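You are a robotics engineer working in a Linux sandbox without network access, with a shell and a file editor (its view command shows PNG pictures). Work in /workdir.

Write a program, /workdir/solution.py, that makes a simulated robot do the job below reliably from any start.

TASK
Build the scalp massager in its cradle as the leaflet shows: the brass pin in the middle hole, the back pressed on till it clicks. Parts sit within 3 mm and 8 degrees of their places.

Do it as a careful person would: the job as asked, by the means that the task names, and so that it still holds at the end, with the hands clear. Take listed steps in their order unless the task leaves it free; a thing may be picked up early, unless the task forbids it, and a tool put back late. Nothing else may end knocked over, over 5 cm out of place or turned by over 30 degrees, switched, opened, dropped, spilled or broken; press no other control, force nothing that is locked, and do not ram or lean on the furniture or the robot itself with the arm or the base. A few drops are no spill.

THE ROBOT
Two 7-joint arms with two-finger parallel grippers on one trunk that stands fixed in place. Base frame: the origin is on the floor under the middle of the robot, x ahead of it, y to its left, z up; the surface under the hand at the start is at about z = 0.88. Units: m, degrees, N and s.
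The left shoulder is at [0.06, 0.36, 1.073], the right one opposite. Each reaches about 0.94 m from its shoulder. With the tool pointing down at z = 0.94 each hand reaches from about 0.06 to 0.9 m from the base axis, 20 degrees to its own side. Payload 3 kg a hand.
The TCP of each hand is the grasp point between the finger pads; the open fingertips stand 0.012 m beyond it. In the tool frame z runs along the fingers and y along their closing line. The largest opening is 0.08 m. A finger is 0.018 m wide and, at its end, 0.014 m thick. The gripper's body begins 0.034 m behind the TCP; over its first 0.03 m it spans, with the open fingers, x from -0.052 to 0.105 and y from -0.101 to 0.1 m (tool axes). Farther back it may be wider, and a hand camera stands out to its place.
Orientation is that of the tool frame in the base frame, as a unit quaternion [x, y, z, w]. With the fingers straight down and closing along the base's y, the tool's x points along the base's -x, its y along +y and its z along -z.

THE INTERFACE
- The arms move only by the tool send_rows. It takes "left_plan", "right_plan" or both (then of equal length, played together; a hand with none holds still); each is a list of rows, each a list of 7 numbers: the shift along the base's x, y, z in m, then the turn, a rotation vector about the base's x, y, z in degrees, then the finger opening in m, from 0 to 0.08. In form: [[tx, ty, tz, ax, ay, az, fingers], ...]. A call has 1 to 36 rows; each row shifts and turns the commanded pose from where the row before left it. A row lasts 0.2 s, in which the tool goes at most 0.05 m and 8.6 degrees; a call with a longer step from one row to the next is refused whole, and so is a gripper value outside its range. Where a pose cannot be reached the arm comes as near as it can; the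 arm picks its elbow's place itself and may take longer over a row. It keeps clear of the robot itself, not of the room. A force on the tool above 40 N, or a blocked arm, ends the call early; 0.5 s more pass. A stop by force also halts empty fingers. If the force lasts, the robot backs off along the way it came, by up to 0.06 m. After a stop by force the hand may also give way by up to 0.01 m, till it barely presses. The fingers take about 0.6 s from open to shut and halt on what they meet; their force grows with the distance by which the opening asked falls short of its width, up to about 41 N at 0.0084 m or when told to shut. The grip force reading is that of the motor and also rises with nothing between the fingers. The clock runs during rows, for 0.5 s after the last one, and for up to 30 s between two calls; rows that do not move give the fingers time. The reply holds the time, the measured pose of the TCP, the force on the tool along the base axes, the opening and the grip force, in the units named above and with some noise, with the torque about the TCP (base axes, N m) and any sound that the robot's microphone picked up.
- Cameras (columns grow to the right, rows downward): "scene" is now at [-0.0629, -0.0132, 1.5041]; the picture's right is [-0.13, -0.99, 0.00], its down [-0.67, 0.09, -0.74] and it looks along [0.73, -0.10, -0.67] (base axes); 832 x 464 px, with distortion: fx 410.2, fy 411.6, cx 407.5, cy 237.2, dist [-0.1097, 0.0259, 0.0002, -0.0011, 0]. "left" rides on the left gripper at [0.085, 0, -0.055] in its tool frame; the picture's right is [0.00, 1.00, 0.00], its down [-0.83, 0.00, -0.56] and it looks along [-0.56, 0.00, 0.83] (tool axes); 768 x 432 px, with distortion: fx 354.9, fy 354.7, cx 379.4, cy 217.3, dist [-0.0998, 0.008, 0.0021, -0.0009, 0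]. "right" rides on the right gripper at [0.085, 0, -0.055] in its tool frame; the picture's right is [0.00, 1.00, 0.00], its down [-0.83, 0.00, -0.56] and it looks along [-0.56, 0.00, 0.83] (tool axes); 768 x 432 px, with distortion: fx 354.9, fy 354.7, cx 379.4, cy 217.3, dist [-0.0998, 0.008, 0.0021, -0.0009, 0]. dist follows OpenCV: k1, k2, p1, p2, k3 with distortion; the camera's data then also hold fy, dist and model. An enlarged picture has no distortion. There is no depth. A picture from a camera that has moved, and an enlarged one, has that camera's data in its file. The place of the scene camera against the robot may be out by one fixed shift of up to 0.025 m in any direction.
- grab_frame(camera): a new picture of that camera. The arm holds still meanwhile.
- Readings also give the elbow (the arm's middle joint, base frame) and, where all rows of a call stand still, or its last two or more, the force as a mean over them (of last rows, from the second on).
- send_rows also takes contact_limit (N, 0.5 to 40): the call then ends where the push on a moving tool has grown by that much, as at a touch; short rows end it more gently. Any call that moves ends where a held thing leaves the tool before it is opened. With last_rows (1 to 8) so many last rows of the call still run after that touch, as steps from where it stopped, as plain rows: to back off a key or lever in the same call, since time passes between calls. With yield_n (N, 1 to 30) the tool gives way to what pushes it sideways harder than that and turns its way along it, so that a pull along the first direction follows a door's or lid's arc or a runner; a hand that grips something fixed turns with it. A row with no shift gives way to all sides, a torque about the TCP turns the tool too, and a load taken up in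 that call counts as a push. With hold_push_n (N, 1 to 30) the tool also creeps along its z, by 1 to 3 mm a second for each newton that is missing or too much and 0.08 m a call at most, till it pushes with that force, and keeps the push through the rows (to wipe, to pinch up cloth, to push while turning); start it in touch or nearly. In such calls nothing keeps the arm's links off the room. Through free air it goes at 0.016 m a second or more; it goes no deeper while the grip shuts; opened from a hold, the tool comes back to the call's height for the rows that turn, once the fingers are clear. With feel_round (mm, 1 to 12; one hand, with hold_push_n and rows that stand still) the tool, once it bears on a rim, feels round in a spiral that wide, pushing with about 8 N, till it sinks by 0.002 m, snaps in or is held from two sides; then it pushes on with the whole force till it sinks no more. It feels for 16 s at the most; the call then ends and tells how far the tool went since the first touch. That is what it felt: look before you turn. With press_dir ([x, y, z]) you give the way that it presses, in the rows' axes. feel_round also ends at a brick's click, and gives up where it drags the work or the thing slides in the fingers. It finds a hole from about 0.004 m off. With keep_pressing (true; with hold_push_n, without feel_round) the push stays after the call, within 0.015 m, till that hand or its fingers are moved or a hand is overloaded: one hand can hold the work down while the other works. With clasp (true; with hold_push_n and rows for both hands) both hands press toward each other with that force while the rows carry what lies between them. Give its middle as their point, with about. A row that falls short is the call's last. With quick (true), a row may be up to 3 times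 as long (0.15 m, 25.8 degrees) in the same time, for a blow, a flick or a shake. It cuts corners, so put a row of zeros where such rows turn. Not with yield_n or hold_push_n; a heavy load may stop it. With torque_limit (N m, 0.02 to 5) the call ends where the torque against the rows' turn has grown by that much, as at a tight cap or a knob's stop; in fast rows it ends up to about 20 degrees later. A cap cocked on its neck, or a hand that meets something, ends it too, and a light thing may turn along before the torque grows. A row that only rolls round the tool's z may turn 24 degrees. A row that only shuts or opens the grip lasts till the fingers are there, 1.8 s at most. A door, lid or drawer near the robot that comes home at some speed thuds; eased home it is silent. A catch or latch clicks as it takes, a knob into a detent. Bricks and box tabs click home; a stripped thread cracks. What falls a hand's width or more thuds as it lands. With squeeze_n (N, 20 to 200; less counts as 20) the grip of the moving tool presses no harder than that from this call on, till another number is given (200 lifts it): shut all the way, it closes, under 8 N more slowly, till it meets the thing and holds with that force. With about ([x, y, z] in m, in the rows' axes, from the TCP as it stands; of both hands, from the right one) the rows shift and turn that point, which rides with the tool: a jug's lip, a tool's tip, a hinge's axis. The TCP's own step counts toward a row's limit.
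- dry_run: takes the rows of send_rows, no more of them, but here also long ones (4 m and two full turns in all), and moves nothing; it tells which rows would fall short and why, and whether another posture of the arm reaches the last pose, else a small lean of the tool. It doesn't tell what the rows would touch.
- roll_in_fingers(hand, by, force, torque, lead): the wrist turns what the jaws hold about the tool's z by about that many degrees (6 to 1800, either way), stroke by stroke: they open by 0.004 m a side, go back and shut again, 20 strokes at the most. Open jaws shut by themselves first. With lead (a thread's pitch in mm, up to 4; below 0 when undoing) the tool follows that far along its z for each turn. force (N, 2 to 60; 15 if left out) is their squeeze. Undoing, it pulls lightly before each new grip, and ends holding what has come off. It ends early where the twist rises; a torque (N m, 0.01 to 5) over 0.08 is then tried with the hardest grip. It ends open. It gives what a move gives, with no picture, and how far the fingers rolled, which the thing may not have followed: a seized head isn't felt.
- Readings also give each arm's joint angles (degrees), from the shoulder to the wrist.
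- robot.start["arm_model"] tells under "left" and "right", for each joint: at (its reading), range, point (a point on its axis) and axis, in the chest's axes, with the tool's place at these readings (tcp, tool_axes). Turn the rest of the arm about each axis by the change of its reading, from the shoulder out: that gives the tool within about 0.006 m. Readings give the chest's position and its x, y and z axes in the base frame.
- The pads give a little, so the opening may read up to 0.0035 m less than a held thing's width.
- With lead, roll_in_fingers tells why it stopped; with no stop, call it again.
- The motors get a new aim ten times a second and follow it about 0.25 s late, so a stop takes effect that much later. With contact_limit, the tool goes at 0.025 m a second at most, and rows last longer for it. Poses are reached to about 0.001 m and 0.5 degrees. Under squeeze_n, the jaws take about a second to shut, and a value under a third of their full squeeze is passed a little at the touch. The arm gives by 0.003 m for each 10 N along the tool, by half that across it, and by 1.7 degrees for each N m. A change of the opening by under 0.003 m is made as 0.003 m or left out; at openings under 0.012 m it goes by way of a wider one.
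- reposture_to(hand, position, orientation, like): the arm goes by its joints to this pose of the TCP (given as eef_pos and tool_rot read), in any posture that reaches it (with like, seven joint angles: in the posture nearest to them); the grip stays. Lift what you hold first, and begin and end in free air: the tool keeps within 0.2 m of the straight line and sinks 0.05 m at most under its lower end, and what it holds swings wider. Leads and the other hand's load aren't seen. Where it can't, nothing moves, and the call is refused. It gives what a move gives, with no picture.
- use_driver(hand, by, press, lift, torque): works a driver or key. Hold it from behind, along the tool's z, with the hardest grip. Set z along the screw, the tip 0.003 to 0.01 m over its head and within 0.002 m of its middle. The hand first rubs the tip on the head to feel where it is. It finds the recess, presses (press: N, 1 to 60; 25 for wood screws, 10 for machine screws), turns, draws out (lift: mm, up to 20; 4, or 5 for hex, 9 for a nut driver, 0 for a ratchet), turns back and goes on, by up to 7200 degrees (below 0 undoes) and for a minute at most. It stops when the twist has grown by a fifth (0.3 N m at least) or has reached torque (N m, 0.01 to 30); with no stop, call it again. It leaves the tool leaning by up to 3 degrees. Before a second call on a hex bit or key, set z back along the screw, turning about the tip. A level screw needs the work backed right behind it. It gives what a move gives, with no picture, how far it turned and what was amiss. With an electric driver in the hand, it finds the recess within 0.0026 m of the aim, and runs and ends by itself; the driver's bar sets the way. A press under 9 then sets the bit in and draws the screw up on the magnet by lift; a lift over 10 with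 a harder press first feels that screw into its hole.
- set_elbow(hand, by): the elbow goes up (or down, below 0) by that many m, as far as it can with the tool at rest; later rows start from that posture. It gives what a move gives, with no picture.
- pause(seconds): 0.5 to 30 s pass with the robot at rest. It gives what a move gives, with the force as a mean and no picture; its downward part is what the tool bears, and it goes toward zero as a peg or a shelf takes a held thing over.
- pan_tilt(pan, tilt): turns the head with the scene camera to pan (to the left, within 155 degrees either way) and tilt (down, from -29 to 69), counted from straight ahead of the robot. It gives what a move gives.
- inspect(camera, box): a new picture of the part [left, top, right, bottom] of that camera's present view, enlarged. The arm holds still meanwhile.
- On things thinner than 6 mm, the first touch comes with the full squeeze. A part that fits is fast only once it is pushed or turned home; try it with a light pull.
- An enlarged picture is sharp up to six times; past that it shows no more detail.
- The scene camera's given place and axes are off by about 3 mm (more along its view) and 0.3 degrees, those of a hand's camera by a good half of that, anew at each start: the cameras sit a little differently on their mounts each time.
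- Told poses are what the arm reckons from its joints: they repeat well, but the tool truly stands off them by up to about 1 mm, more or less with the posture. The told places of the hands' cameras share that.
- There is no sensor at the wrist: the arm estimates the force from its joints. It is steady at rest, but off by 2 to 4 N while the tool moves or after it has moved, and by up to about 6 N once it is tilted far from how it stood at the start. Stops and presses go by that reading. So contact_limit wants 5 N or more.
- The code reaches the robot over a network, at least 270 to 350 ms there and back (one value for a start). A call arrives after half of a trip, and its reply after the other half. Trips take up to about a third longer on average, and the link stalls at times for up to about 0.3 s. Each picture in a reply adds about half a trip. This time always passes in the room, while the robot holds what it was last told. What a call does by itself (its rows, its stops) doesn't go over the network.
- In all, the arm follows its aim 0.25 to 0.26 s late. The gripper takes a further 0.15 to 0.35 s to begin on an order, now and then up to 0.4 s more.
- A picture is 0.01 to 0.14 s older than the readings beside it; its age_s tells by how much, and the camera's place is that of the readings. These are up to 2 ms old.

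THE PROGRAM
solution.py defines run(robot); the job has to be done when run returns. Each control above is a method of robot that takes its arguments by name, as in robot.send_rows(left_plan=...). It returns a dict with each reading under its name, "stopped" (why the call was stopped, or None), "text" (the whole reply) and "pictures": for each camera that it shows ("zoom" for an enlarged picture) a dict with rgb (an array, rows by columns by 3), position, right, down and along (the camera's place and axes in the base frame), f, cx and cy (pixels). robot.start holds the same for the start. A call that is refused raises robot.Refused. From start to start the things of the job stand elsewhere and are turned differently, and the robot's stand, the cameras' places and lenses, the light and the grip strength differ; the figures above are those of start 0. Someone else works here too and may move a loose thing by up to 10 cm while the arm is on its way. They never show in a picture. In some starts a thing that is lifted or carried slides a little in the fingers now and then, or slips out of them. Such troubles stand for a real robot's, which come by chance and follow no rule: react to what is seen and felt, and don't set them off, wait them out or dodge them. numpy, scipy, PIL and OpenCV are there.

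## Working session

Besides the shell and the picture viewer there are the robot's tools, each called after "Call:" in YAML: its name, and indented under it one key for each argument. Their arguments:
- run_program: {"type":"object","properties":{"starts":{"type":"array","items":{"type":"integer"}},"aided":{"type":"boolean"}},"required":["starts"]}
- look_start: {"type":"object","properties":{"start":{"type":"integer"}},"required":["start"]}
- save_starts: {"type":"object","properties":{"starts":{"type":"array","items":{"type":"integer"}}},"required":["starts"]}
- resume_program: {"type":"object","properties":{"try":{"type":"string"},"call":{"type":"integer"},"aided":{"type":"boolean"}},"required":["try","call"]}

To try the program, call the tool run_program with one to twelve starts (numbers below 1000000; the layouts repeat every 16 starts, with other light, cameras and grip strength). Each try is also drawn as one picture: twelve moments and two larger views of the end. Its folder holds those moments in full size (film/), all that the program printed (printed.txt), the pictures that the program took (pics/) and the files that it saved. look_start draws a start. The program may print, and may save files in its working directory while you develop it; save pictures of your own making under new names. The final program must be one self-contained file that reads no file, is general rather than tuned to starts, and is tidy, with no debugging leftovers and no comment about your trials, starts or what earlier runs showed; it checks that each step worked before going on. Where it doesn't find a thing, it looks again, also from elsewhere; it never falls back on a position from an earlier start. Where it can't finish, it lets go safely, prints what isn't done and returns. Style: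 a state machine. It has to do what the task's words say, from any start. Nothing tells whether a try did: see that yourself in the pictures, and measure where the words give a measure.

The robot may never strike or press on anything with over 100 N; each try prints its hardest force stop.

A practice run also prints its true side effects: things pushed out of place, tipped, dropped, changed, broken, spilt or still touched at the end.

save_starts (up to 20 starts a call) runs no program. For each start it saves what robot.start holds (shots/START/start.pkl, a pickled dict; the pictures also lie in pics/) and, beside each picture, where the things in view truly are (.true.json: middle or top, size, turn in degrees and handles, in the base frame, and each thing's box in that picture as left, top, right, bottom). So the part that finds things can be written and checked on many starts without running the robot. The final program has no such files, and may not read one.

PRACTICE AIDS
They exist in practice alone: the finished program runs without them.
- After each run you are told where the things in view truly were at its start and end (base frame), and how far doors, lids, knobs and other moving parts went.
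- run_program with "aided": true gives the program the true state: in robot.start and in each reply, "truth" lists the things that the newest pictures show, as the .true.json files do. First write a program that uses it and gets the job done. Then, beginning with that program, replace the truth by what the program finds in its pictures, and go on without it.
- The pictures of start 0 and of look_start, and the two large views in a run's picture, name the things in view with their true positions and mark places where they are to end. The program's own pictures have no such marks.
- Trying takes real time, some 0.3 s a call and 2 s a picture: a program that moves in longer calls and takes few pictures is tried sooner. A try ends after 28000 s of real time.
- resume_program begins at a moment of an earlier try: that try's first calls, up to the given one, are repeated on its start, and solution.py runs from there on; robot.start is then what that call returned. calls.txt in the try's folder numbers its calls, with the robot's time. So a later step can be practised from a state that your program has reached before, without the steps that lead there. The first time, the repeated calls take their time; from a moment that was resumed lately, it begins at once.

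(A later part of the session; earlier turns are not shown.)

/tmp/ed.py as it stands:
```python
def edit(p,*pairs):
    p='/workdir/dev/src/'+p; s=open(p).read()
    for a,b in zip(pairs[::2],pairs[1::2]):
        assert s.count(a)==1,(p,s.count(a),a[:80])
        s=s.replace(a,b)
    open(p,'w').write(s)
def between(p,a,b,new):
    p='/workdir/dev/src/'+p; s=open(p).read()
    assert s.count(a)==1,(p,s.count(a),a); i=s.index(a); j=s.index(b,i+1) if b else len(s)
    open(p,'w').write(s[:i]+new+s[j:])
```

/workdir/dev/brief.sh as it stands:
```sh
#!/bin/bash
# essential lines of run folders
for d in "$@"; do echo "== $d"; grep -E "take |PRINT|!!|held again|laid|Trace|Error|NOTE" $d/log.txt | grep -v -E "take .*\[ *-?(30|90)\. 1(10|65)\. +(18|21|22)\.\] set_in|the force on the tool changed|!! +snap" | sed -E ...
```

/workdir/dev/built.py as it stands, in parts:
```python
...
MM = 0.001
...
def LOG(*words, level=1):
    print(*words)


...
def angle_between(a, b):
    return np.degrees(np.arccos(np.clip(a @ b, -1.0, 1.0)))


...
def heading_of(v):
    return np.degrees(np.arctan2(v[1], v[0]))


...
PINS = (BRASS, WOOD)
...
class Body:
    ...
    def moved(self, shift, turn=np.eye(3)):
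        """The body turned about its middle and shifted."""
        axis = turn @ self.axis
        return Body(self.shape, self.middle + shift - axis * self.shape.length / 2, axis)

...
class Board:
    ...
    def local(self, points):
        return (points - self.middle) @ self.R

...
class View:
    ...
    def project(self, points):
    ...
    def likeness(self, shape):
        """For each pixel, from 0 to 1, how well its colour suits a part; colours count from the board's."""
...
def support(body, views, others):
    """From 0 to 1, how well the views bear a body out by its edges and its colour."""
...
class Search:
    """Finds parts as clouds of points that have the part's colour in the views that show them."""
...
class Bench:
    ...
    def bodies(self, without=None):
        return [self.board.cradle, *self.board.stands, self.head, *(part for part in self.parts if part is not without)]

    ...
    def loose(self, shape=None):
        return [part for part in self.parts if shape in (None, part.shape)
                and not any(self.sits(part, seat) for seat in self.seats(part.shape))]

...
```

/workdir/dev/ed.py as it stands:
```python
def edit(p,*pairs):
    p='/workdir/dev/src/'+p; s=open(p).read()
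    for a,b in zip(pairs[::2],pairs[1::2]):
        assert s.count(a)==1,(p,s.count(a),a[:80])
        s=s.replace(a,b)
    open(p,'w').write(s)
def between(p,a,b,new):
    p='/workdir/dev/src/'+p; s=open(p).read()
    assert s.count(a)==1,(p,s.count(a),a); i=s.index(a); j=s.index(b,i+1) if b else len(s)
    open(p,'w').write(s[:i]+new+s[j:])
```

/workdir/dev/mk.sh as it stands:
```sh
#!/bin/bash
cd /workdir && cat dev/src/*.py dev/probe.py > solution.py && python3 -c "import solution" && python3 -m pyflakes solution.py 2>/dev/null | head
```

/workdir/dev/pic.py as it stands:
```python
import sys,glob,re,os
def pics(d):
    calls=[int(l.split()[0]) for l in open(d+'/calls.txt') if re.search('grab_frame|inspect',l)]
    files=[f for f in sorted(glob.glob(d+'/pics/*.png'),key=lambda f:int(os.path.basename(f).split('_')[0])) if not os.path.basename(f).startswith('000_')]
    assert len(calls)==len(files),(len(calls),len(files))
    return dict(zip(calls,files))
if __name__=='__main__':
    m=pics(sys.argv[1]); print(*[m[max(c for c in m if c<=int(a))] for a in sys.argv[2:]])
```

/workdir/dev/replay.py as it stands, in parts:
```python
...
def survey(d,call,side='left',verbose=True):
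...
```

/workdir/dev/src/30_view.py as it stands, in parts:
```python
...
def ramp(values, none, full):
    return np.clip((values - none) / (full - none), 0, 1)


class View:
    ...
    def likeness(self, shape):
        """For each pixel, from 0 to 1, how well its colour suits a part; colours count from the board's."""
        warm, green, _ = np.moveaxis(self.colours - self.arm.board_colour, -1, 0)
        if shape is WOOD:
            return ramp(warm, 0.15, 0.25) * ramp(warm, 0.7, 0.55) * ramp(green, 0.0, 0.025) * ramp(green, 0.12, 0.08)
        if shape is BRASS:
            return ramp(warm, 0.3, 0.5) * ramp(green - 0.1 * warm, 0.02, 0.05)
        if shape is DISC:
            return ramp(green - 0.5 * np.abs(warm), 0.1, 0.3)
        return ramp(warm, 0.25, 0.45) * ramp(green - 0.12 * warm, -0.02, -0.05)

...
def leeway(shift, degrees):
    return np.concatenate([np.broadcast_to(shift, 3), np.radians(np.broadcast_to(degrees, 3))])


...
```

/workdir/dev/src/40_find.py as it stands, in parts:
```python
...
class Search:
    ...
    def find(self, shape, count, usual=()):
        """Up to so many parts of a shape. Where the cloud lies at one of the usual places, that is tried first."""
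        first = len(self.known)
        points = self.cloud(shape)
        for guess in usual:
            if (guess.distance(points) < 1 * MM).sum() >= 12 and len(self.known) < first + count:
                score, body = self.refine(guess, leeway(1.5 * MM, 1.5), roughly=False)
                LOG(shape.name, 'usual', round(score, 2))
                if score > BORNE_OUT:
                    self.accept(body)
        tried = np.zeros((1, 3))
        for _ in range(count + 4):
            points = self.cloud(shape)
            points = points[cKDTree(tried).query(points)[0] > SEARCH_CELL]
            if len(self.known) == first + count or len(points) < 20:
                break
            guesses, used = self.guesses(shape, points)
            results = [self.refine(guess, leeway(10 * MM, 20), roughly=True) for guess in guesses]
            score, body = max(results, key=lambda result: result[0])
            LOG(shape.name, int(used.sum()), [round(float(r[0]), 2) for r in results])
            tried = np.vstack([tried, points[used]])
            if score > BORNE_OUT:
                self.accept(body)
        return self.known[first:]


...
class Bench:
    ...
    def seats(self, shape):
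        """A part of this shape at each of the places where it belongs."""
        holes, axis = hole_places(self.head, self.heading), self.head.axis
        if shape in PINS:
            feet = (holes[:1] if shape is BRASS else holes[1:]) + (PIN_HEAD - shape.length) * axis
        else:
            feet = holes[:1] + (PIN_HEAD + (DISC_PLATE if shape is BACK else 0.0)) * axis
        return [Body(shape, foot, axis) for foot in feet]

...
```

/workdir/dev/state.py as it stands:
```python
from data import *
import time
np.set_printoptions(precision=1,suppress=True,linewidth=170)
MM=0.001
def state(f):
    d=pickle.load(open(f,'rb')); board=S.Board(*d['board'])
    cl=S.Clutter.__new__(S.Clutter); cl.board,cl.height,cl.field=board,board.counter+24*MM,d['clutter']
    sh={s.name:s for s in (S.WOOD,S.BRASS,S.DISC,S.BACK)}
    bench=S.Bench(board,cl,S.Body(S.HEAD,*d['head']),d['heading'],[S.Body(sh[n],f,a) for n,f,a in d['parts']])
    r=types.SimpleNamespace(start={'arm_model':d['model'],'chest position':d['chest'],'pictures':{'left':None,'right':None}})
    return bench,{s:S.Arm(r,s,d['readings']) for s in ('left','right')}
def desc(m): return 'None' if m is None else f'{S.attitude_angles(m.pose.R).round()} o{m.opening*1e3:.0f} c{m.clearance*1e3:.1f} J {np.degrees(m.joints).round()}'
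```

View /tmp/m.png

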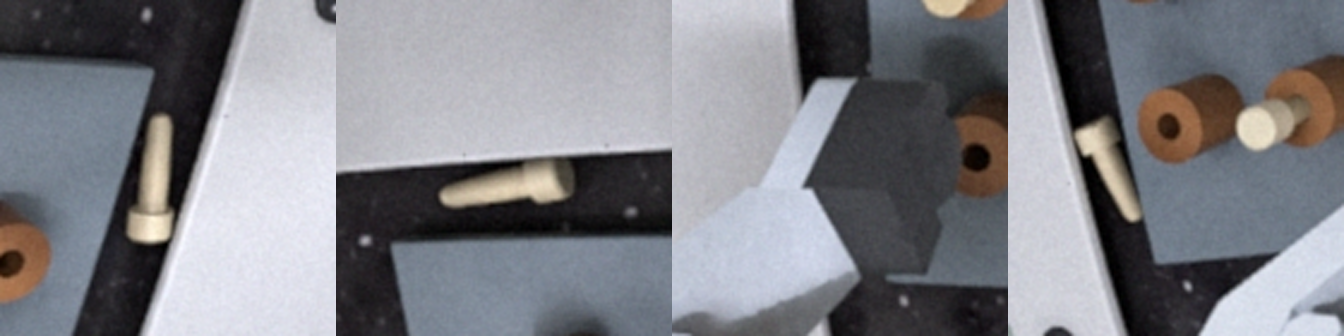

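```bash
cd /workdir/dev && cat > /tmp/a.py <<'EOF'
import sys; sys.path.insert(0,'/workdir/dev')
from replay import *
orig=S.Search.refine
def refine(self,guess,spread,roughly):
    s,b=orig(self,guess,spread,roughly)
    if roughly and guess.shape is S.WOOD:
        f=lambda p:(self.board.local(p.middle)/MM,round(S.heading_of(p.axis)),round(90-S.angle_between(p.axis,S.UP)))
        print(f(guess),'->',f(b),round(s,2))
    return s,b
S.Search.refine=refine
b2,_=survey('../runs/013_start0',265,verbose=False); print('---')
S.Search.refine=refine
b,vs=survey('../runs/013_start0',245,verbose=False)
pin=b2.loose(S.WOOD)[0]; print('support of true',S.support(pin,vs,b.bodies()),[round(S.support(pin,[v],b.bodies()),2) for v in vs])
ims=[]
for v in vs:
    u=v.project(pin.middle); x,y=int(np.clip(u[0]-50,0,768-100)),int(np.clip(u[1]-50,0,432-100))
    ims.append(np.vstack([cv2.resize(np.ascontiguousarray(v.rgb[y:y+100,x:x+100,::-1]),None,fx=2.4,fy=2.4,interpolation=cv2.INTER_CUBIC),
       cv2.resize((np.dstack([v.likeness(S.WOOD)[y:y+100,x:x+100]]*3)*255).astype(np.uint8),None,fx=2.4,fy=2.4)]))
cv2.imwrite('/tmp/m.png',np.hstack(ims))
EOF
python3 /tmp/a.py | head -24 | cut -c1-140
```

```text
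(array([-123.9,   36.1,    7.5]), 156, 20) -> (array([-122.7,   33.5,    5.5]), 154, 7) 0.82
(array([-123.9,   36.1,    7.5]), -24, -20) -> (array([-123.1,   34.9,    6.9]), -23, -24) 0.46
(array([-123.9,   36.1,   22. ]), 0, 90) -> (array([-124.1,   36.7,   23.6]), 109, 86) 0.0
(array([-123.9,   36.1,   22. ]), -180, -90) -> (array([-123.5,   37. ,   23.8]), -120, -85) 0.01
(array([-124. ,   35.3,    4.7]), 156, 0) -> (array([-122.9,   33.6,    5.6]), 154, 6) 0.85
(array([-124. ,   35.3,    4.7]), -24, 0) -> (array([-124.4,   34.3,    5.5]), -27, -3) 0.41
---
(array([-138.5,   41. ,   20. ]), 36, 88) -> (array([-139.7,   39.2,    9.4]), 95, 88) 0.0
(array([-138.5,   41. ,   20. ]), -144, -88) -> (array([-137.3,   41.3,   16.3]), -107, -87) 0.53
(array([-138.5,   41. ,   22. ]), 0, 90) -> (array([-140.8,   39.5,   11.6]), 24, 86) 0.0
(array([-138.5,   41. ,   22. ]), -180, -90) -> (array([-137. ,   41. ,   22.7]), -132, -88) 0.44
(array([-126.4,   36.3,    4.8]), 156, 0) -> (array([-125.7,   34.9,    6. ]), 154, 5) 0.52
(array([-126.4,   36.3,    4.8]), -24, 0) -> (array([-125.7,   35. ,    4.3]), -25, 5) 0.34
(array([-122.2,   36.2,    5.7]), 144, 0) -> (array([-122.1,   34.6,    2.6]), 148, -1) 0.47
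(array([-122.2,   36.2,    5.7]), -36, 0) -> (array([-124.2,   34.3,    5.6]), -39, -1) 0.41
(array([-132.8,   36.8,   15.4]), 36, 70) -> (array([-132.5,   38.7,   21.5]), 31, 74) 0.0
(array([-132.8,   36.8,   15.4]), -144, -70) -> (array([-133.1,   37.9,   12.5]), -163, -67) 0.24
(array([-132.8,   36.8,   22. ]), 0, 90) -> (array([-133.2,   37.1,   22.4]), -97, 90) 0.0
(array([-132.8,   36.8,   22. ]), -180, -90) -> (array([-133.1,   36. ,   23.8]), 122, -76) 0.46
(array([-132.4,   35.5,    7.7]), 0, 0) -> (array([-132.2,   36.6,    6.9]), -10, -7) 0.2
(array([-132.4,   35.5,    7.7]), -180, 0) -> (array([-130.9,   36.1,    6.5]), 177, -1) 0.23
(array([191.7, -65. ,   7.3]), 120, 45) -> (array([186.8, -60.2,  13.6]), 129, 47) 0.0
(array([191.7, -65. ,   7.3]), -60, -45) -> (array([200.6, -74.1,  -6.7]), -48, -47) 0.43
(array([191.7, -65. ,  10. ]), 0, 90) -> (array([192. , -62.2,  18.7]), 111, 72) 0.0
```

View /tmp/m.png

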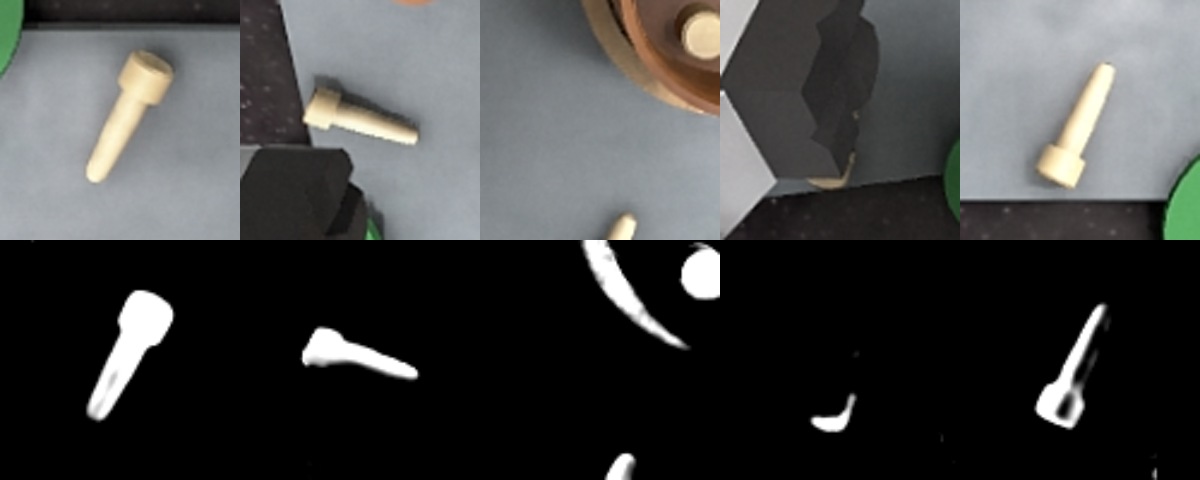

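```bash
cd /workdir/dev && python3 - <<'EOF'
from ed import *
edit('30_view.py',
'''            return ramp(warm, 0.15, 0.25) * ramp(warm, 0.7, 0.55) * ramp(green, 0.0, 0.025) * ramp(green, 0.12, 0.08)
''','''            glare = ramp(self.rgb[..., 0].astype(np.float32), 240, 252)
            return (ramp(warm, 0.15, 0.25) * ramp(warm, 0.7, 0.55)
                    * ramp(green, 0.0, 0.025) * ramp(green - 0.05 * glare, 0.12, 0.08))
''')
edit('40_find.py',
'''            score, body = max(results, key=lambda result: result[0])
            LOG(''','''            if shape in PINS:
                results += [self.refine(body.moved(slide * body.axis), leeway(4 * MM, 8), roughly=False)
                            for score, body in results if 0.3 < score < 0.75 for slide in (-3 * MM, 3 * MM)]
            score, body = max(results, key=lambda result: result[0])
            LOG(''')
EOF
python3 replay.py ../runs/013_start0 245 2>&1 | grep -v -E "^   (back|pressure)" | cut -c1-260; ./mk.sh
```

```text
   wooden pin 153 [0.0, 0.53, 0.0, 0.44, 0.53, 0.34, 0.46, 0.53, 0.41, 0.47, 0.85, 0.46, 0.26, 0.37]
245 8.8s 9 [('back', ((60.0), (-140.0), (27.0)), 134, 90), ('pres', ((-160.0), (-31.0), (7.0)), 179, 73), ('wood', ((-123.0), (33.0), (6.0)), 154, 6)]
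```

Call:
run_program:
  starts: [4,5,6,7,8,9]
  aided: true

```text
start 4: the program ran to its end; ended at 685 s after 257 calls; force stops 0; side effects: none; picture: runs/015_start4/film.png
truly, at the start (base frame, m): brass pin middle [0.516, -0.077, 0.886], turned -62.0 degrees; wooden pin middle [0.573, 0.271, 0.885], turned -105.0 degrees; wooden pin middle [0.595, 0.155, 0.914], turned -90.0 degrees; wooden pin middle [0.655, 0.21, 0.914], turned -90.0 degrees; wooden pin middle [0.715, 0.21, 0.914], turned -90.0 degrees; wooden pin middle [0.715, 0.155, 0.914], turned -90.0 degrees; wooden pin middle [0.824, 0.204, 0.897], turned -76.0 degrees; pressure disc middle [0.805, 0.12, 0.901], turned 28.0 degrees; massager back middle [0.745, -0.095, 0.919], turned -90.0 degrees; saucepan middle [0.653, -0.271, 0.922], turned -175.0 degrees; jar lid middle [0.755, 0.538, 1.252], turned -90.0 degrees; plastic jar middle [0.755, 0.538, 1.188], turned -90.0 degrees; kitchen scale tare button middle [0.506, 0.307, 0.899], slid to -0.0 (shut 0.0, open 0.002); kitchen scale middle [0.59, 0.365, 0.889], turned -88.0 degrees; massager head middle [0.685, 0.045, 0.939], turned -90.0 degrees; massager parts board middle [0.685, 0.045, 0.906], turned -90.0 degrees
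truly, at the end (base frame, m): pressure disc middle [0.684, 0.046, 0.951], turned 24.0 degrees; massager back middle [0.684, 0.045, 0.974], turned -93.0 degrees; kitchen scale tare button middle [0.506, 0.308, 0.899], slid to -0.0 (shut 0.0, open 0.002); kitchen scale middle [0.59, 0.366, 0.889], turned -88.0 degrees; steel bowl middle [0.625, -0.515, 0.906], turned -90.0 degrees; plastic jar middle [0.755, 0.538, 1.188], turned -90.0 degrees; jar lid middle [0.755, 0.538, 1.252], turned -90.0 degrees; saucepan middle [0.653, -0.271, 0.922], turned -175.0 degrees
truly, parts that move: kitchen scale tare button slides from 0 (shut) to 2 (open) mm: -0 at the start, -0 to -0 on the way, -0 at the end; top drawer unit drawer slides from 0 (shut) to 475 (open) mm: 0 at the start, 0 to 0 on the way, 0 at the end
Setback: a wooden pin does not show in its place
Setback: a wooden pin does not show in its place
The massager is built and its back has clicked home.

start 5: the program ran to its end; ended at 903 s after 327 calls; force stops 0; side effects: none; picture: runs/015_start5/film.png
truly, at the start (base frame, m): brass pin middle [0.705, 0.055, 0.911], turned -90.0 degrees; wooden pin middle [0.61, 0.092, 0.897], turned 34.0 degrees; wooden pin middle [0.645, 0.055, 0.914], turned -90.0 degrees; wooden pin middle [0.705, 0.11, 0.914], turned -90.0 degrees; wooden pin middle [0.765, 0.11, 0.914], turned -90.0 degrees; wooden pin middle [0.765, 0.055, 0.914], turned -90.0 degrees; wooden pin middle [0.825, 0.11, 0.914], turned -90.0 degrees; pressure disc middle [0.692, -0.167, 0.901], turned -123.0 degrees; massager back middle [0.795, -0.195, 0.919], turned -90.0 degrees; kitchen scale tare button middle [0.556, 0.207, 0.899], slid to -0.0 (shut 0.0,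 open 0.002); kitchen scale middle [0.64, 0.265, 0.889], turned -88.0 degrees; plastic jar middle [0.805, 0.438, 1.188], turned -90.0 degrees; saucepan middle [0.703, -0.371, 0.922], turned -175.0 degrees; massager head middle [0.735, -0.055, 0.939], turned -90.0 degrees; massager parts board middle [0.735, -0.055, 0.906], turned -90.0 degrees
truly, at the end (base frame, m): pressure disc middle [0.734, -0.055, 0.951], turned -102.0 degrees; massager back middle [0.734, -0.055, 0.974], turned -94.0 degrees; kitchen scale tare button middle [0.556, 0.207, 0.899], slid to -0.0 (shut 0.0, open 0.002); kitchen scale middle [0.64, 0.265, 0.889], turned -88.0 degrees; plastic jar middle [0.805, 0.438, 1.188], turned -90.0 degrees; massager head middle [0.734, -0.055, 0.939], turned -90.0 degrees; massager parts board middle [0.735, -0.055, 0.906], turned -90.0 degrees
truly, parts that move: kitchen scale tare button slides from 0 (shut) to 2 (open) mm: -0 at the start, -0 to -0 on the way, -0 at the end
Setback: a brass pin does not show in its place
Setback: a brass pin does not show in its place
The massager is built and its back has clicked home.

start 6: the program ran to its end; ended at 1014 s after 348 calls; force stops 0; side effects: none; picture: runs/015_start6/film.png
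truly, at the start (base frame, m): brass pin middle [0.648, 0.126, 0.898], turned 67.0 degrees; wooden pin middle [0.609, 0.245, 0.897], turned 37.0 degrees; wooden pin middle [0.595, 0.155, 0.914], turned -90.0 degrees; wooden pin middle [0.655, 0.21, 0.914], turned -90.0 degrees; wooden pin middle [0.715, 0.21, 0.914], turned -90.0 degrees; wooden pin middle [0.684, 0.157, 0.897], turned -34.0 degrees; wooden pin middle [0.775, 0.21, 0.914], turned -90.0 degrees; pressure disc middle [0.6, -0.012, 0.901], turned -85.0 degrees; massager back middle [0.745, -0.095, 0.919], turned -90.0 degrees; kitchen scale tare button middle [0.506, 0.307, 0.899], slid to -0.0 (shut 0.0, open 0.002); kitchen scale middle [0.59, 0.365, 0.889], turned -88.0 degrees; plastic jar middle [0.755, 0.538, 1.188], turned -90.0 degrees; jar lid middle [0.755, 0.538, 1.252], turned -90.0 degrees; massager head middle [0.685, 0.045, 0.939], turned -90.0 degrees; saucepan middle [0.653, -0.271, 0.922], turned -175.0 degrees; massager parts board middle [0.685, 0.045, 0.906], turned -90.0 degrees
truly, at the end (base frame, m): massager back middle [0.685, 0.045, 0.974], turned -95.0 degrees; kitchen scale tare button middle [0.506, 0.307, 0.899], slid to -0.0 (shut 0.0, open 0.002); kitchen scale middle [0.59, 0.365, 0.889], turned -88.0 degrees; steel bowl middle [0.625, -0.515, 0.906], turned -90.0 degrees; plastic jar middle [0.755, 0.538, 1.188], turned -90.0 degrees; jar lid middle [0.755, 0.538, 1.252], turned -90.0 degrees; saucepan middle [0.653, -0.271, 0.922], turned -175.0 degrees
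truly, parts that move: kitchen scale tare button slides from 0 (shut) to 2 (open) mm: -0 at the start, -0 to -0 on the way, -0 at the end; top drawer unit drawer slides from 0 (shut) to 475 (open) mm: 0 at the start, 0 to 0 on the way, 0 at the end
Setback: the brass pin is not where it was seen
The massager is built and its back has clicked home.

start 7: the program ran to its end; ended at 1289 s after 403 calls; force stops 0; side effects: none; picture: runs/015_start7/film.png
truly, at the start (base frame, m): brass pin middle [0.655, 0.105, 0.911], turned -90.0 degrees; wooden pin middle [0.569, 0.161, 0.897], turned -153.0 degrees; wooden pin middle [0.595, 0.105, 0.914], turned -90.0 degrees; wooden pin middle [0.613, 0.148, 0.897], turned -32.0 degrees; wooden pin middle [0.715, 0.16, 0.914], turned -90.0 degrees; wooden pin middle [0.702, 0.122, 0.897], turned -44.0 degrees; wooden pin middle [0.842, 0.144, 0.902], turned 172.0 degrees; pressure disc middle [0.566, -0.009, 0.901], turned -39.0 degrees; massager back middle [0.745, -0.145, 0.919], turned -90.0 degrees; jar lid middle [0.755, 0.488, 1.252], turned -90.0 degrees; plastic jar middle [0.755, 0.488, 1.188], turned -90.0 degrees; saucepan middle [0.653, -0.321, 0.922], turned -175.0 degrees; massager head middle [0.685, -0.005, 0.939], turned -90.0 degrees; kitchen scale tare button middle [0.506, 0.257, 0.899], slid to -0.0 (shut 0.0, open 0.002); kitchen scale middle [0.59, 0.315, 0.889], turned -88.0 degrees; massager parts board middle [0.685, -0.005, 0.906], turned -90.0 degrees
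truly, at the end (base frame, m): brass pin middle [0.685, -0.005, 0.923], turned -88.0 degrees; wooden pin middle [0.706, -0.017, 0.92], turned 76.0 degrees; wooden pin middle [0.706, 0.007, 0.92], turned -90.0 degrees; wooden pin middle [0.664, -0.017, 0.92], turned 115.0 degrees; wooden pin middle [0.685, 0.019, 0.92], turned -94.0 degrees; wooden pin middle [0.685, -0.03, 0.92], turned -45.0 degrees; wooden pin middle [0.842, 0.144, 0.902], turned 172.0 degrees; pressure disc middle [0.566, -0.009, 0.901], turned -39.0 degrees; massager back middle [0.745, -0.145, 0.919], turned -90.0 degrees; plastic jar middle [0.755, 0.488, 1.188], turned -90.0 degrees; saucepan middle [0.653, -0.321, 0.922], turned -175.0 degrees; massager head middle [0.685, -0.005, 0.939], turned -90.0 degrees; kitchen scale tare button middle [0.506, 0.257, 0.899], slid to -0.0 (shut 0.0, open 0.002); kitchen scale middle [0.59, 0.315, 0.889], turned -88.0 degrees; massager parts board middle [0.685, -0.005, 0.906], turned -90.0 degrees; steel bowl middle [0.625, -0.565, 0.906], turned -90.0 degrees
truly, parts that move: kitchen scale tare button slides from 0 (shut) to 2 (open) mm: -0 at the start, -0 to -0 on the way, -0 at the end
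Setback: the wooden pin did not come up
Setback: the wooden pin did not come up
Setback: the left arm was stopped on its way (stopped in row 10 (left hand): the held thing left the tool; the commanded pose is now the measured one)
Setback: the left arm was stopped on its way (stopped in row 14 (left hand): the held thing left the tool; the commanded pose is now the measured one)
Setback: the wooden pin is no longer in the fingers
Setback: a wooden pin does not show in its place
No wooden pin is in sight; looking again.
No wooden pin is in sight; looking again.
The wooden pin lies where neither hand can take it.
Not done: wooden pin, pressure disc, back.

start 8: the program ran to its end; ended at 230 s after 87 calls; force stops 0; side effects: none; picture: runs/015_start8/film.png
truly, at the start (base frame, m): brass pin middle [0.655, 0.105, 0.911], turned -90.0 degrees; wooden pin middle [0.569, 0.149, 0.897], turned 176.0 degrees; wooden pin middle [0.605, 0.066, 0.897], turned 43.0 degrees; wooden pin middle [0.655, 0.16, 0.914], turned -90.0 degrees; wooden pin middle [0.715, 0.16, 0.914], turned -90.0 degrees; wooden pin middle [0.69, 0.088, 0.897], turned 50.0 degrees; wooden pin middle [0.775, 0.16, 0.914], turned -90.0 degrees; pressure disc middle [0.792, 0.011, 0.901], turned 12.0 degrees; massager back middle [0.769, -0.124, 0.919], turned -93.0 degrees; jar lid middle [0.755, 0.488, 1.252], turned -90.0 degrees; plastic jar middle [0.755, 0.488, 1.188], turned -90.0 degrees; massager head middle [0.685, -0.005, 0.939], turned -90.0 degrees; kitchen scale tare button middle [0.506, 0.257, 0.899], slid to -0.0 (shut 0.0, open 0.002); kitchen scale middle [0.59, 0.315, 0.889], turned -88.0 degrees; massager parts board middle [0.685, -0.005, 0.906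], turned -90.0 degrees; saucepan middle [0.653, -0.321, 0.922], turned -175.0 degrees
truly, at the end (base frame, m): brass pin middle [0.685, -0.005, 0.923], turned -100.0 degrees; wooden pin middle [0.569, 0.149, 0.897], turned 176.0 degrees; wooden pin middle [0.605, 0.066, 0.897], turned 43.0 degrees; wooden pin middle [0.685, 0.019, 0.92], turned -92.0 degrees; wooden pin middle [0.706, 0.007, 0.92], turned -88.0 degrees; wooden pin middle [0.69, 0.088, 0.897], turned 50.0 degrees; wooden pin middle [0.775, 0.16, 0.914], turned -89.0 degrees; pressure disc middle [0.792, 0.011, 0.901], turned 12.0 degrees; massager back middle [0.769, -0.124, 0.919], turned -93.0 degrees; jar lid middle [0.755, 0.488, 1.252], turned -90.0 degrees; plastic jar middle [0.755, 0.488, 1.188], turned -90.0 degrees; massager head middle [0.685, -0.005, 0.939], turned -90.0 degrees; kitchen scale tare button middle [0.506, 0.257, 0.899], slid to -0.0 (shut 0.0, open 0.002); kitchen scale middle [0.59, 0.315, 0.889], turned -88.0 degrees; massager parts board middle [0.685, -0.005, 0.906], turned -90.0 degrees; saucepan middle [0.653, -0.321, 0.922], turned -175.0 degrees
truly, parts that move: kitchen scale tare button slides from 0 (shut) to 2 (open) mm: -0 at the start, -0 to -0 on the way, -0 at the end
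There is no room to lay the wooden pin down.
Not done: wooden pin, pressure disc, back.

start 9: the program ran to its end; ended at 1030 s after 383 calls; force stops 0; side effects: none; picture: runs/015_start9/film.png
truly, at the start (base frame, m): brass pin middle [0.655, 0.105, 0.911], turned -90.0 degrees; wooden pin middle [0.566, 0.165, 0.897], turned 4.0 degrees; wooden pin middle [0.606, 0.07, 0.897], turned 116.0 degrees; wooden pin middle [0.655, 0.16, 0.914], turned -90.0 degrees; wooden pin middle [0.715, 0.16, 0.914], turned -90.0 degrees; wooden pin middle [0.709, 0.065, 0.897], turned -175.0 degrees; wooden pin middle [0.807, 0.148, 0.897], turned 156.0 degrees; pressure disc middle [0.804, 0.064, 0.901], turned 120.0 degrees; massager back middle [0.745, -0.145, 0.919], turned -90.0 degrees; kitchen scale tare button middle [0.506, 0.257, 0.899], slid to -0.0 (shut 0.0, open 0.002); kitchen scale middle [0.59, 0.315, 0.889], turned -88.0 degrees; plastic jar middle [0.755, 0.488, 1.188], turned -90.0 degrees; massager head middle [0.685, -0.005, 0.939], turned -90.0 degrees; saucepan middle [0.653, -0.321, 0.922], turned -175.0 degrees
truly, at the end (base frame, m): brass pin middle [0.685, -0.005, 0.923], turned -85.0 degrees; wooden pin middle [0.566, 0.165, 0.897], turned 4.0 degrees; wooden pin middle [0.586, -0.099, 0.898], turned -39.0 degrees; wooden pin middle [0.685, 0.019, 0.92], turned -88.0 degrees; wooden pin middle [0.706, 0.007, 0.92], turned -91.0 degrees; wooden pin middle [0.647, 0.038, 0.898], turned -44.0 degrees; wooden pin middle [0.807, 0.148, 0.897], turned 156.0 degrees; pressure disc middle [0.804, 0.064, 0.901], turned 120.0 degrees; massager back middle [0.745, -0.145, 0.919], turned -90.0 degrees; kitchen scale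 tare button middle [0.506, 0.257, 0.899], slid to -0.0 (shut 0.0, open 0.002); kitchen scale middle [0.59, 0.315, 0.889], turned -88.0 degrees; massager head middle [0.685, -0.005, 0.939], turned -90.0 degrees; saucepan middle [0.653, -0.321, 0.922], turned -175.0 degrees
truly, parts that move: kitchen scale tare button slides from 0 (shut) to 2 (open) mm: -0 at the start, -0 to -0 on the way, -0 at the end; top drawer unit drawer slides from 0 (shut) to 475 (open) mm: 0 at the start, 0 to 0 on the way, 0 at the end
Setback: the fingers did not close on the wooden pin
No brass pin is in sight; looking again.
Setback: the hand could not get above the head
Setback: the hand could not get to the places to look from
Setback: the left arm was stopped on its way (stopped in row 11 (left hand): the arm was blocked (forearm on something outside); the commanded pose is now the measured one)
Setback: a wooden pin does not show in its place
Setback: the hand could not get to the places to look from
Setback: a wooden pin does not show in its place
Setback: the fingers did not close on the wooden pin
The wooden pin lies where neither hand can take it.
Not done: wooden pin, pressure disc, back.
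```

```bash
cd /workdir; W=150 dev/brief.sh runs/015_start{7,8,9}
```

```text
== runs/015_start7
179.3 67 take wood [17 126 5] lay_down [-111 -0 0] 32 3.2 [16 35 4 93 -3 52 -90]
202.9 73    !! stopped in row 11 (left hand): the held thing left the tool; the commanded  None
202.9 73 PRINT Setback: the wood did not come up
252.6 95 take wood [14 124 5] lay_down [80 -0 0] 28 4.4 [32 35 -15 94 11 52 92]
302.7 101    !! stopped in row 8 (left hand): the held thing left the tool; the commanded p None
302.7 101 PRINT Setback: the wood did not come up
352.3 123 take wood [-61 90 5] lay_down [-9 -0 0] 33 4.7 [26 25 1 110 -0 46 18]
405.7 130    !! stopped in row 10 (left hand): the held thing left the tool; the commanded  None
405.7 130 PRINT Setback: the left arm was stopped on its way (stopped in row 10 (left hand): the held thing left the tool
450.7 152 take wood [-49 44 6] lay_down [25 12 0] 23 4.2 [35 25 -3 111 -15 38 68]
515.2 163 laid 0.0 [-120 -79 18] [21 11 -0]
544.0 176 take wood [-94 -70 6] set_in [-157 -52 0] 25 5.6 [29 35 24 104 -82 62 -54]
606.0 194 take wood [-72 152 5] lay_down [82 -12 0] 33 2.5 [38 20 -18 119 27 42 83]
639.5 202 held again 0.74 [11.6 -0.3 25.9] [2 -0.2 -4.7]
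646.8 204 held again 0.79 [5.9  0 -3.2] [5.6  0.2 -3.5]
662.3 210 laid 0.0 [-80 -80 16] [23 32 0]
691.4 223 take wood [-31 -51 6] lay_down [-126 -8 0] 54 2.6 [36 42 0 81 -10 57 -84]
735.2 231 held again 0.81 [-1 2 -1.5] [3.8  2.3 -0.1]
741.5 232    !! stopped in row 14 (left hand): the held thing left the tool; the commanded  thud
741.5 232 PRINT Setback: the left arm was stopped on its way (stopped in row 14 (left hand): the held thing left the tool
749.2 233 PRINT Setback: the wood is no longer in the fingers
803.1 256 take wood [-100 -84 6] lay_down [-15 -0 0] 31 4.2 [47 38 -8 88 6 54 22]
860.6 264 held again 0.85 [1.6 0.7 1.4] [1.4 0.7 2.3]
869.3 267 laid 0.0 [-82 -60 16] [-135 -1 0]
901.6 280 take wood [-70 -50 6] set_in [-136 -46 -0] 25 5.5 [40 40 11 90 -58 69 -56]
941.7 288 held again 0.8 [1.9 0.8 1.4] [2.3 0.7 1.2]
961.9 297 take wood [-116 166 5] lay_down [-65 -24 0] 23 4.6 [22 20 2 115 -18 65 -30]
1001.8 308 laid 0.0 [-120 60 20] [23 -25 0]
1030.7 321 take wood [-102 67 5] set_in [-158 -33 0] 25 4.5 [23 18 12 125 -64 34 -71]
1089.8 338 PRINT Setback: a wood does not show in its place
1128.8 356 PRINT No wood is in sight; looking again.
1192.6 375 PRINT No wood is in sight; looking again.
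1268.6 400 PRINT The wood lies where neither hand can take it.
1268.6 400 PRINT Not done: wood, pressure disc, back.
== runs/015_start8
208.1 81 PRINT There is no room to lay the wood down.
208.1 81 PRINT Not done: wood, pressure disc, back.
== runs/015_start9
170.2 68 take wood [24 70 5] lay_down [93 -12 0] 23 4.6 [51 42 -36 91 43 55 90]
225.0 82 laid 0.0 [-100 -0 16] [-158 -13 0]
271.3 98 take wood [-89 4 6] set_in [-157 -52 0] 25 5.6 [21 27 25 116 -86 56 -50]
299.9 107 PRINT Setback: the fingers did not close on the wood
340.4 131 PRINT No brass pin is in sight; looking again.
410.8 153 take wood [-89 4 5] set_in [-157 -40 -0] 25 5.5 [12 28 32 115 -76 50 -62]
465.7 168    !!  thud
467.8 169 PRINT Setback: the hand could not get above the head
472.4 171 PRINT Setback: the hand could not get to the places to look from
498.9 182    !! stopped in row 11 (left hand): the arm was blocked (forearm on something ou None
498.9 182 PRINT Setback: the left arm was stopped on its way (stopped in row 11 (left hand): the arm was blocked (forearm on something outside)
547.8 200 take wood [-82 6 6] set_in [22 39 0] 25 5.6 [-87 -39 124 120 -12 21 81]
576.9 209 held again 0.84 [0.5  0 -2.1] [2.5 0.8 0 ]
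585.5 212 laid 0.0 [-97 0 27] [24 36 0]
618.4 224 take wood [-81 7 5] set_in [-156 -54 -0] 25 4.0 [-104 -31 144 116 -65 36 -55]
653.5 239    !!  thud
664.7 244 PRINT Setback: a wood does not show in its place
683.4 252 PRINT Setback: the hand could not get to the places to look from
725.9 274 take wood [-79 75 5] lay_down [3 12 0] 33 4.4 [21 22 6 117 -16 32 42]
784.3 282 held again 0.43 [-7.2  -0.6 -20.5] [-0.1  1.1  0.1]
791.4 284 held again 0.37 [5.2  0 -7.2] [8.1 -1 -3.2]
798.2 286 laid 0.0 [-120 -120 26] [-158 40 0]
833.8 301 take wood [-112 -107 6] set_in [-136 -52 0] 25 5.6 [38 47 26 82 -69 85 -50]
886.4 321 PRINT Setback: a wood does not show in its place
938.2 352 take wood [-99 -94 4] lay_down [-131 -0 0] 23 4.6 [94 87 -92 85 87 93 -123]
966.7 360 PRINT Setback: the fingers did not close on the wood
1002.4 379 PRINT The wood lies where neither hand can take it.
1002.4 379 PRINT Not done: wood, pressure disc, back.
      1 the left forearm leant on something, up to 12 N 
```

```bash
cd /workdir && short(){ sed -E 's/left_(ft_force|mean force|wrist_torque|finger_force|tool_rot): [^|]*\|//g; s/\| left joints allow[^|]*//; s/t: [0-9.]+ \|//; s/left_//g; s/  +/ /g'; }; tail -n 22 runs/015_start8/detail.txt | head -16 | short | cut -c1-230; echo; grep -E "^[0-9.]+ (9[89]|10[0-7]) " runs/015_start9/detail.txt | short | grep -v rest | cut -c1-230
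```

```text
193.5 76 CALL grab_frame 0 {'camera': 'left'} taken
193.5 76 hover 0.94 [ 0.5 -0.7 0. ] lag [0. 0. 0.]
196.5 77 CALL send_rows 8 {'contact_limit': 7.0} eef_pos: [0.7739, 0.1592, 0.9598] | grip_width: 0.0252 | joint angles: [47.1, 52.5, -49.1, 71.8, 38.5, 72.1, 107.4] | elbow: [0.2991, 0.195, 1.2221] 
201.2 78 CALL send_rows 19 {'contact_limit': 6.0} eef_pos: [0.7738, 0.1597, 0.9348] | grip_width: 0.0252 | joint angles: [46.9, 53.9, -47.9, 73.0, 39.2, 69.6, 106.9] | elbow: [0.3019, 0.1919, 1.215] 
201.2 78 down 0.0 lag [-0.1 0.5 -0.3] [1.1 2.2 1.2]
202.6 79 CALL send_rows 1 {'squeeze_n': 30} eef_pos: [0.7739, 0.1596, 0.935] | grip_width: 0.013 | joint angles: [46.9, 53.9, -47.9, 73.0, 39.2, 69.6, 106.9] | elbow: [0.3009, 0.192, 1.2151] 
202.6 79 width 0.013
206.3 80 CALL send_rows 14 {'contact_limit': 15.0} eef_pos: [0.7739, 0.1592, 0.9802] | grip_width: 0.013 | joint angles: [47.4, 51.8, -50.4, 70.5, 38.3, 74.4, 107.6] | elbow: [0.2969, 0.196, 1.2269] 
206.3 80 > set_in
208.1 81 CALL set_elbow 0 {'hand': 'left', 'by': 0.3} right_eef_pos: [0.5387, -0.1314, 1.2127] | right_tool_rot: [0.0, 1.0, 0.0, 0.001] | right_ft_force: [1.0, -0.2, -0.4] | right_wrist_torque: [-0.03, 0.06, -0.07] | right_grip_wi
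208.1 81 > lay_down
208.1 81 PRINT There is no room to lay the wooden pin down.
208.1 81 > give_up
208.1 81 PRINT Not done: wooden pin, pressure disc, back.
216.2 82 CALL send_rows 36 {'contact_limit': 6.0} eef_pos: [0.7742, 0.1591, 0.9355] | grip_width: 0.013 | joint angles: [32.2, 45.4, -23.5, 74.3, 17.9, 63.8, 116.2] | elbow: [0.3131, 0.239, 1.2411] | stopped in row 27 (left hand):
216.2 82 !! stopped in row 27 (left hand): the force on the tool changed by as much as None

271.3 98 CALL set_elbow 0 {'hand': 'left', 'by': 0.3} right_eef_pos: [0.4619, -0.1461, 1.2581] | right_tool_rot: [-0.001, 1.0, -0.001, 0.0] | right_ft_force: [0.2, -1.1, 0.5] | right_wrist_torque: [0.05, 0.11, -0.06] | right_grip_
271.3 98 take wooden pin [-89. 4. 6.] set_in [-157. -52. 0.] 25 5.6 [ 21. 27. 25. 116. -86. 56. -50.]
271.3 98 cpu 0.2
271.3 98 > pick
274.2 99 CALL send_rows 14 {} eef_pos: [0.6548, -0.0352, 1.0892] | grip_width: 0.0261 | joint angles: [2.4, 19.9, 36.7, 102.8, -46.7, 38.7, -120.2] | elbow: [0.2267, 0.303, 1.348] | left hand out of reach, approached as far as the
274.2 100 CALL grab_frame 0 {'camera': 'left'} taken
274.2 100 hover 0.91 [-0.1 0.1 0. ] lag [0. 0. 0.]
275.9 101 CALL send_rows 36 {'contact_limit': 7.0} eef_pos: [0.6547, -0.0352, 1.0892] | grip_width: 0.0261 | joint angles: [2.4, 19.9, 36.7, 102.8, -46.7, 38.7, -120.2] | elbow: [0.2267, 0.303, 1.348] | left hand out of reach, app
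278.6 102 CALL send_rows 9 {'contact_limit': 7.0} eef_pos: [0.6548, -0.0351, 1.0567] | grip_width: 0.0261 | joint angles: [3.7, 22.0, 34.8, 104.2, -50.6, 36.1, -116.6] | elbow: [0.2379, 0.3009, 1.3408] 
281.0 103 CALL send_rows 36 {'contact_limit': 6.0} eef_pos: [0.6195, -0.023, 1.057] | grip_width: 0.0261 | joint angles: [10.5, 15.4, 30.1, 111.0, -63.5, 41.5, -90.6] | elbow: [0.2028, 0.292, 1.3592] | left hand out of reach, appr
289.1 104 CALL send_rows 36 {'contact_limit': 6.0} eef_pos: [0.6192, -0.0234, 1.0029] | grip_width: 0.0261 | joint angles: [12.4, 20.2, 27.7, 111.8, -71.1, 39.6, -83.1] | elbow: [0.2249, 0.2839, 1.3438] 
296.5 105 CALL send_rows 33 {'contact_limit': 6.0} eef_pos: [0.6196, -0.0235, 0.9553] | grip_width: 0.0261 | joint angles: [14.2, 24.8, 25.5, 111.5, -77.6, 38.5, -76.7] | elbow: [0.2451, 0.2759, 1.3279] 
296.5 105 down 0.0 lag [ 43.1 -14.5 46.8] [0.9 0.1 2.5]
298.4 106 CALL send_rows 1 {'squeeze_n': 30} eef_pos: [0.6196, -0.0234, 0.9552] | grip_width: 0.0 | joint angles: [14.2, 24.8, 25.5, 111.5, -77.6, 38.5, -76.7] | elbow: [0.2451, 0.2759, 1.3279] 
298.4 106 width 0.0
299.9 107 CALL send_rows 1 {} eef_pos: [0.6196, -0.0234, 0.9552] | grip_width: 0.025 | joint angles: [14.2, 24.8, 25.5, 111.5, -77.6, 38.5, -76.7] | elbow: [0.2451, 0.2759, 1.3279] 
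299.9 107 PRINT Setback: the fingers did not close on the wooden pin
299.9 107 > recover
```

```bash
cd /workdir && short(){ sed -E 's/left_(ft_force|mean force|wrist_torque|finger_force|tool_rot): [^|]*\|//g; s/\| left joints allow[^|]*//; s/t: [0-9.]+ \|//; s/left_//g; s/  +/ /g'; }; grep -E "^[0-9.]+ (16[0-9]|17[0-9]|18[0-2]) " runs/015_start9/detail.txt | short | grep -v -E "rest|grab_frame|inspect" | cut -c1-230
```

```text
454.3 160 CALL set_elbow 0 {'hand': 'left', 'by': 0.3} right_eef_pos: [0.4618, -0.1461, 1.2581] | right_tool_rot: [-0.001, 1.0, -0.001, 0.0] | right_ft_force: [-0.2, -0.9, 1.3] | right_wrist_torque: [-0.04, 0.04, -0.03] | right_gr
456.7 161 CALL send_rows 26 {} eef_pos: [0.5796, -0.0082, 1.0143] | grip_width: 0.0133 | joint angles: [27.0, 14.0, 15.7, 114.8, -56.4, 48.7, -77.2] | elbow: [0.187, 0.27, 1.3601] | left hand out of reach, approached as far as the
456.7 162 held 0.89 [-0.4 0.4 -0.3] [-0.1 -0.1 -0.6]
458.6 163 CALL send_rows 20 {} eef_pos: [0.5796, -0.0083, 1.0144] | grip_width: 0.0133 | joint angles: [27.0, 14.0, 15.7, 114.8, -56.4, 48.7, -77.2] | elbow: [0.187, 0.27, 1.3601] | left hand out of reach, approached as far as the
458.6 163 set [-90. 43. -1.] 4.0 [ 27. 14. 16. 115. -56. 49. -77.] lag [0. 0. 0.]
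459.7 164 CALL send_rows 23 {'contact_limit': 7.0} eef_pos: [0.5796, -0.0083, 1.0144] | grip_width: 0.0133 | joint angles: [27.0, 14.0, 15.7, 114.8, -56.4, 48.7, -77.2] | elbow: [0.187, 0.27, 1.3601] | left hand out of reach, appr
460.8 165 CALL send_rows 36 {'contact_limit': 6.0} eef_pos: [0.5796, -0.0083, 1.0144] | grip_width: 0.0133 | joint angles: [27.0, 14.0, 15.7, 114.8, -56.4, 48.7, -77.2] | elbow: [0.187, 0.27, 1.3601] | left hand out of reach, appr
463.7 166 CALL send_rows 10 {'contact_limit': 6.0} eef_pos: [0.5799, -0.0082, 1.0011] | grip_width: 0.0133 | joint angles: [27.2, 15.2, 15.4, 115.1, -57.7, 47.9, -75.6] | elbow: [0.1921, 0.268, 1.3568] 
463.7 166 in 0.0 lag [-104.8 12.9 33.9] [-1.1 -1.9 3. ]
463.7 167 TRUE part-est [1.1 0.4 0.4] tilt 83 head-est [ 0.6 0.1 -0.4] -90.0 est part-seat [-47.5 0.4 89.7]
463.7 167 > release
465.7 168 CALL send_rows 1 {} eef_pos: [0.5799, -0.0082, 1.0012] | grip_width: 0.0222 | joint angles: [27.2, 15.2, 15.4, 115.1, -57.7, 47.9, -75.7] | elbow: [0.1921, 0.268, 1.3568] | heard: thud
465.7 168 !! thud
467.8 169 CALL send_rows 14 {'contact_limit': 15.0} eef_pos: [0.5794, -0.0086, 1.015] | grip_width: 0.0222 | joint angles: [27.0, 14.0, 15.8, 114.8, -56.4, 48.7, -77.2] | elbow: [0.186, 0.2702, 1.36] | left hand out of reach, appr
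467.8 169 PRINT Setback: the hand could not get above the head
467.8 169 > recover
467.8 169 > survey
469.1 170 CALL send_rows 7 {} eef_pos: [0.5794, -0.0086, 1.0148] | grip_width: 0.0222 | joint angles: [27.0, 14.0, 15.7, 114.8, -56.4, 48.7, -77.2] | elbow: [0.1871, 0.27, 1.3601] | left hand out of reach, approached as far as the
472.4 171 CALL reposture_to 0 {'hand': 'left', 'position': [0.4247, 0.2347, 1.2242], 'orientation': [0.0, 1.0, 0.0, 0.0], 'like': [7.9, -31.5, 8.3, 126.6, 4.4, 84.6, 14.6]} right_eef_pos: [0.4618, -0.146, 1.2581] | right_tool_rot:
472.4 171 PRINT Setback: the hand could not get to the places to look from
472.4 171 > recover
472.4 171 > survey
476.2 172 CALL send_rows 15 {} eef_pos: [0.5693, 0.0246, 1.1071] | grip_width: 0.0222 | joint angles: [14.6, 10.0, 20.3, 101.1, -4.1, 69.5, 36.0] | elbow: [0.1792, 0.299, 1.3711] 
478.1 173 CALL send_rows 1 {} eef_pos: [0.5693, 0.0246, 1.1072] | grip_width: 0.0796 | joint angles: [14.6, 9.9, 20.3, 101.1, -4.0, 69.5, 36.0] | elbow: [0.1792, 0.299, 1.3711] 
483.4 175 CALL send_rows 19 {} eef_pos: [0.6847, 0.1605, 1.0933] | grip_width: 0.0796 | joint angles: [2.8, 22.0, 21.5, 86.3, -17.5, 77.7, -62.4] | elbow: [0.2481, 0.321, 1.3369] 
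488.9 177 CALL send_rows 20 {} eef_pos: [0.7143, 0.0753, 1.0889] | grip_width: 0.0796 | joint angles: [-1.8, 17.9, 29.0, 104.5, -41.5, 34.1, -126.4] | elbow: [0.2269, 0.325, 1.3519] 
491.8 179 CALL send_rows 12 {} eef_pos: [0.6588, -0.0397, 1.0887] | grip_width: 0.0796 | joint angles: [4.6, 20.6, 34.7, 101.4, -46.0, 38.9, -120.8] | elbow: [0.2301, 0.299, 1.3451] | left hand out of reach, approached as far as t
494.0 181 CALL set_elbow 0 {'hand': 'left', 'by': 0.3} right_eef_pos: [0.4618, -0.1461, 1.2581] | right_tool_rot: [-0.001, 1.0, -0.001, 0.0] | right_ft_force: [0.3, -0.1, 1.3] | right_wrist_torque: [-0.12, 0.1, 0.1] | right_grip_w
498.9 182 CALL send_rows 11 {} eef_pos: [0.5355, 0.0742, 1.0892] | grip_width: 0.0796 | joint angles: [-60.6, 47.8, 108.3, 131.6, -82.6, 66.5, -95.6] | elbow: [0.2351, 0.51, 1.3041] | the left forearm leant on something, up to 12 
498.9 182 !! stopped in row 11 (left hand): the arm was blocked (forearm on something ou None
498.9 182 PRINT Setback: the left arm was stopped on its way (stopped in row 11 (left hand): the arm was blocked (forearm on something outside); the commanded pose is now the measured one)
498.9 182 > recover
498.9 182 > survey
```

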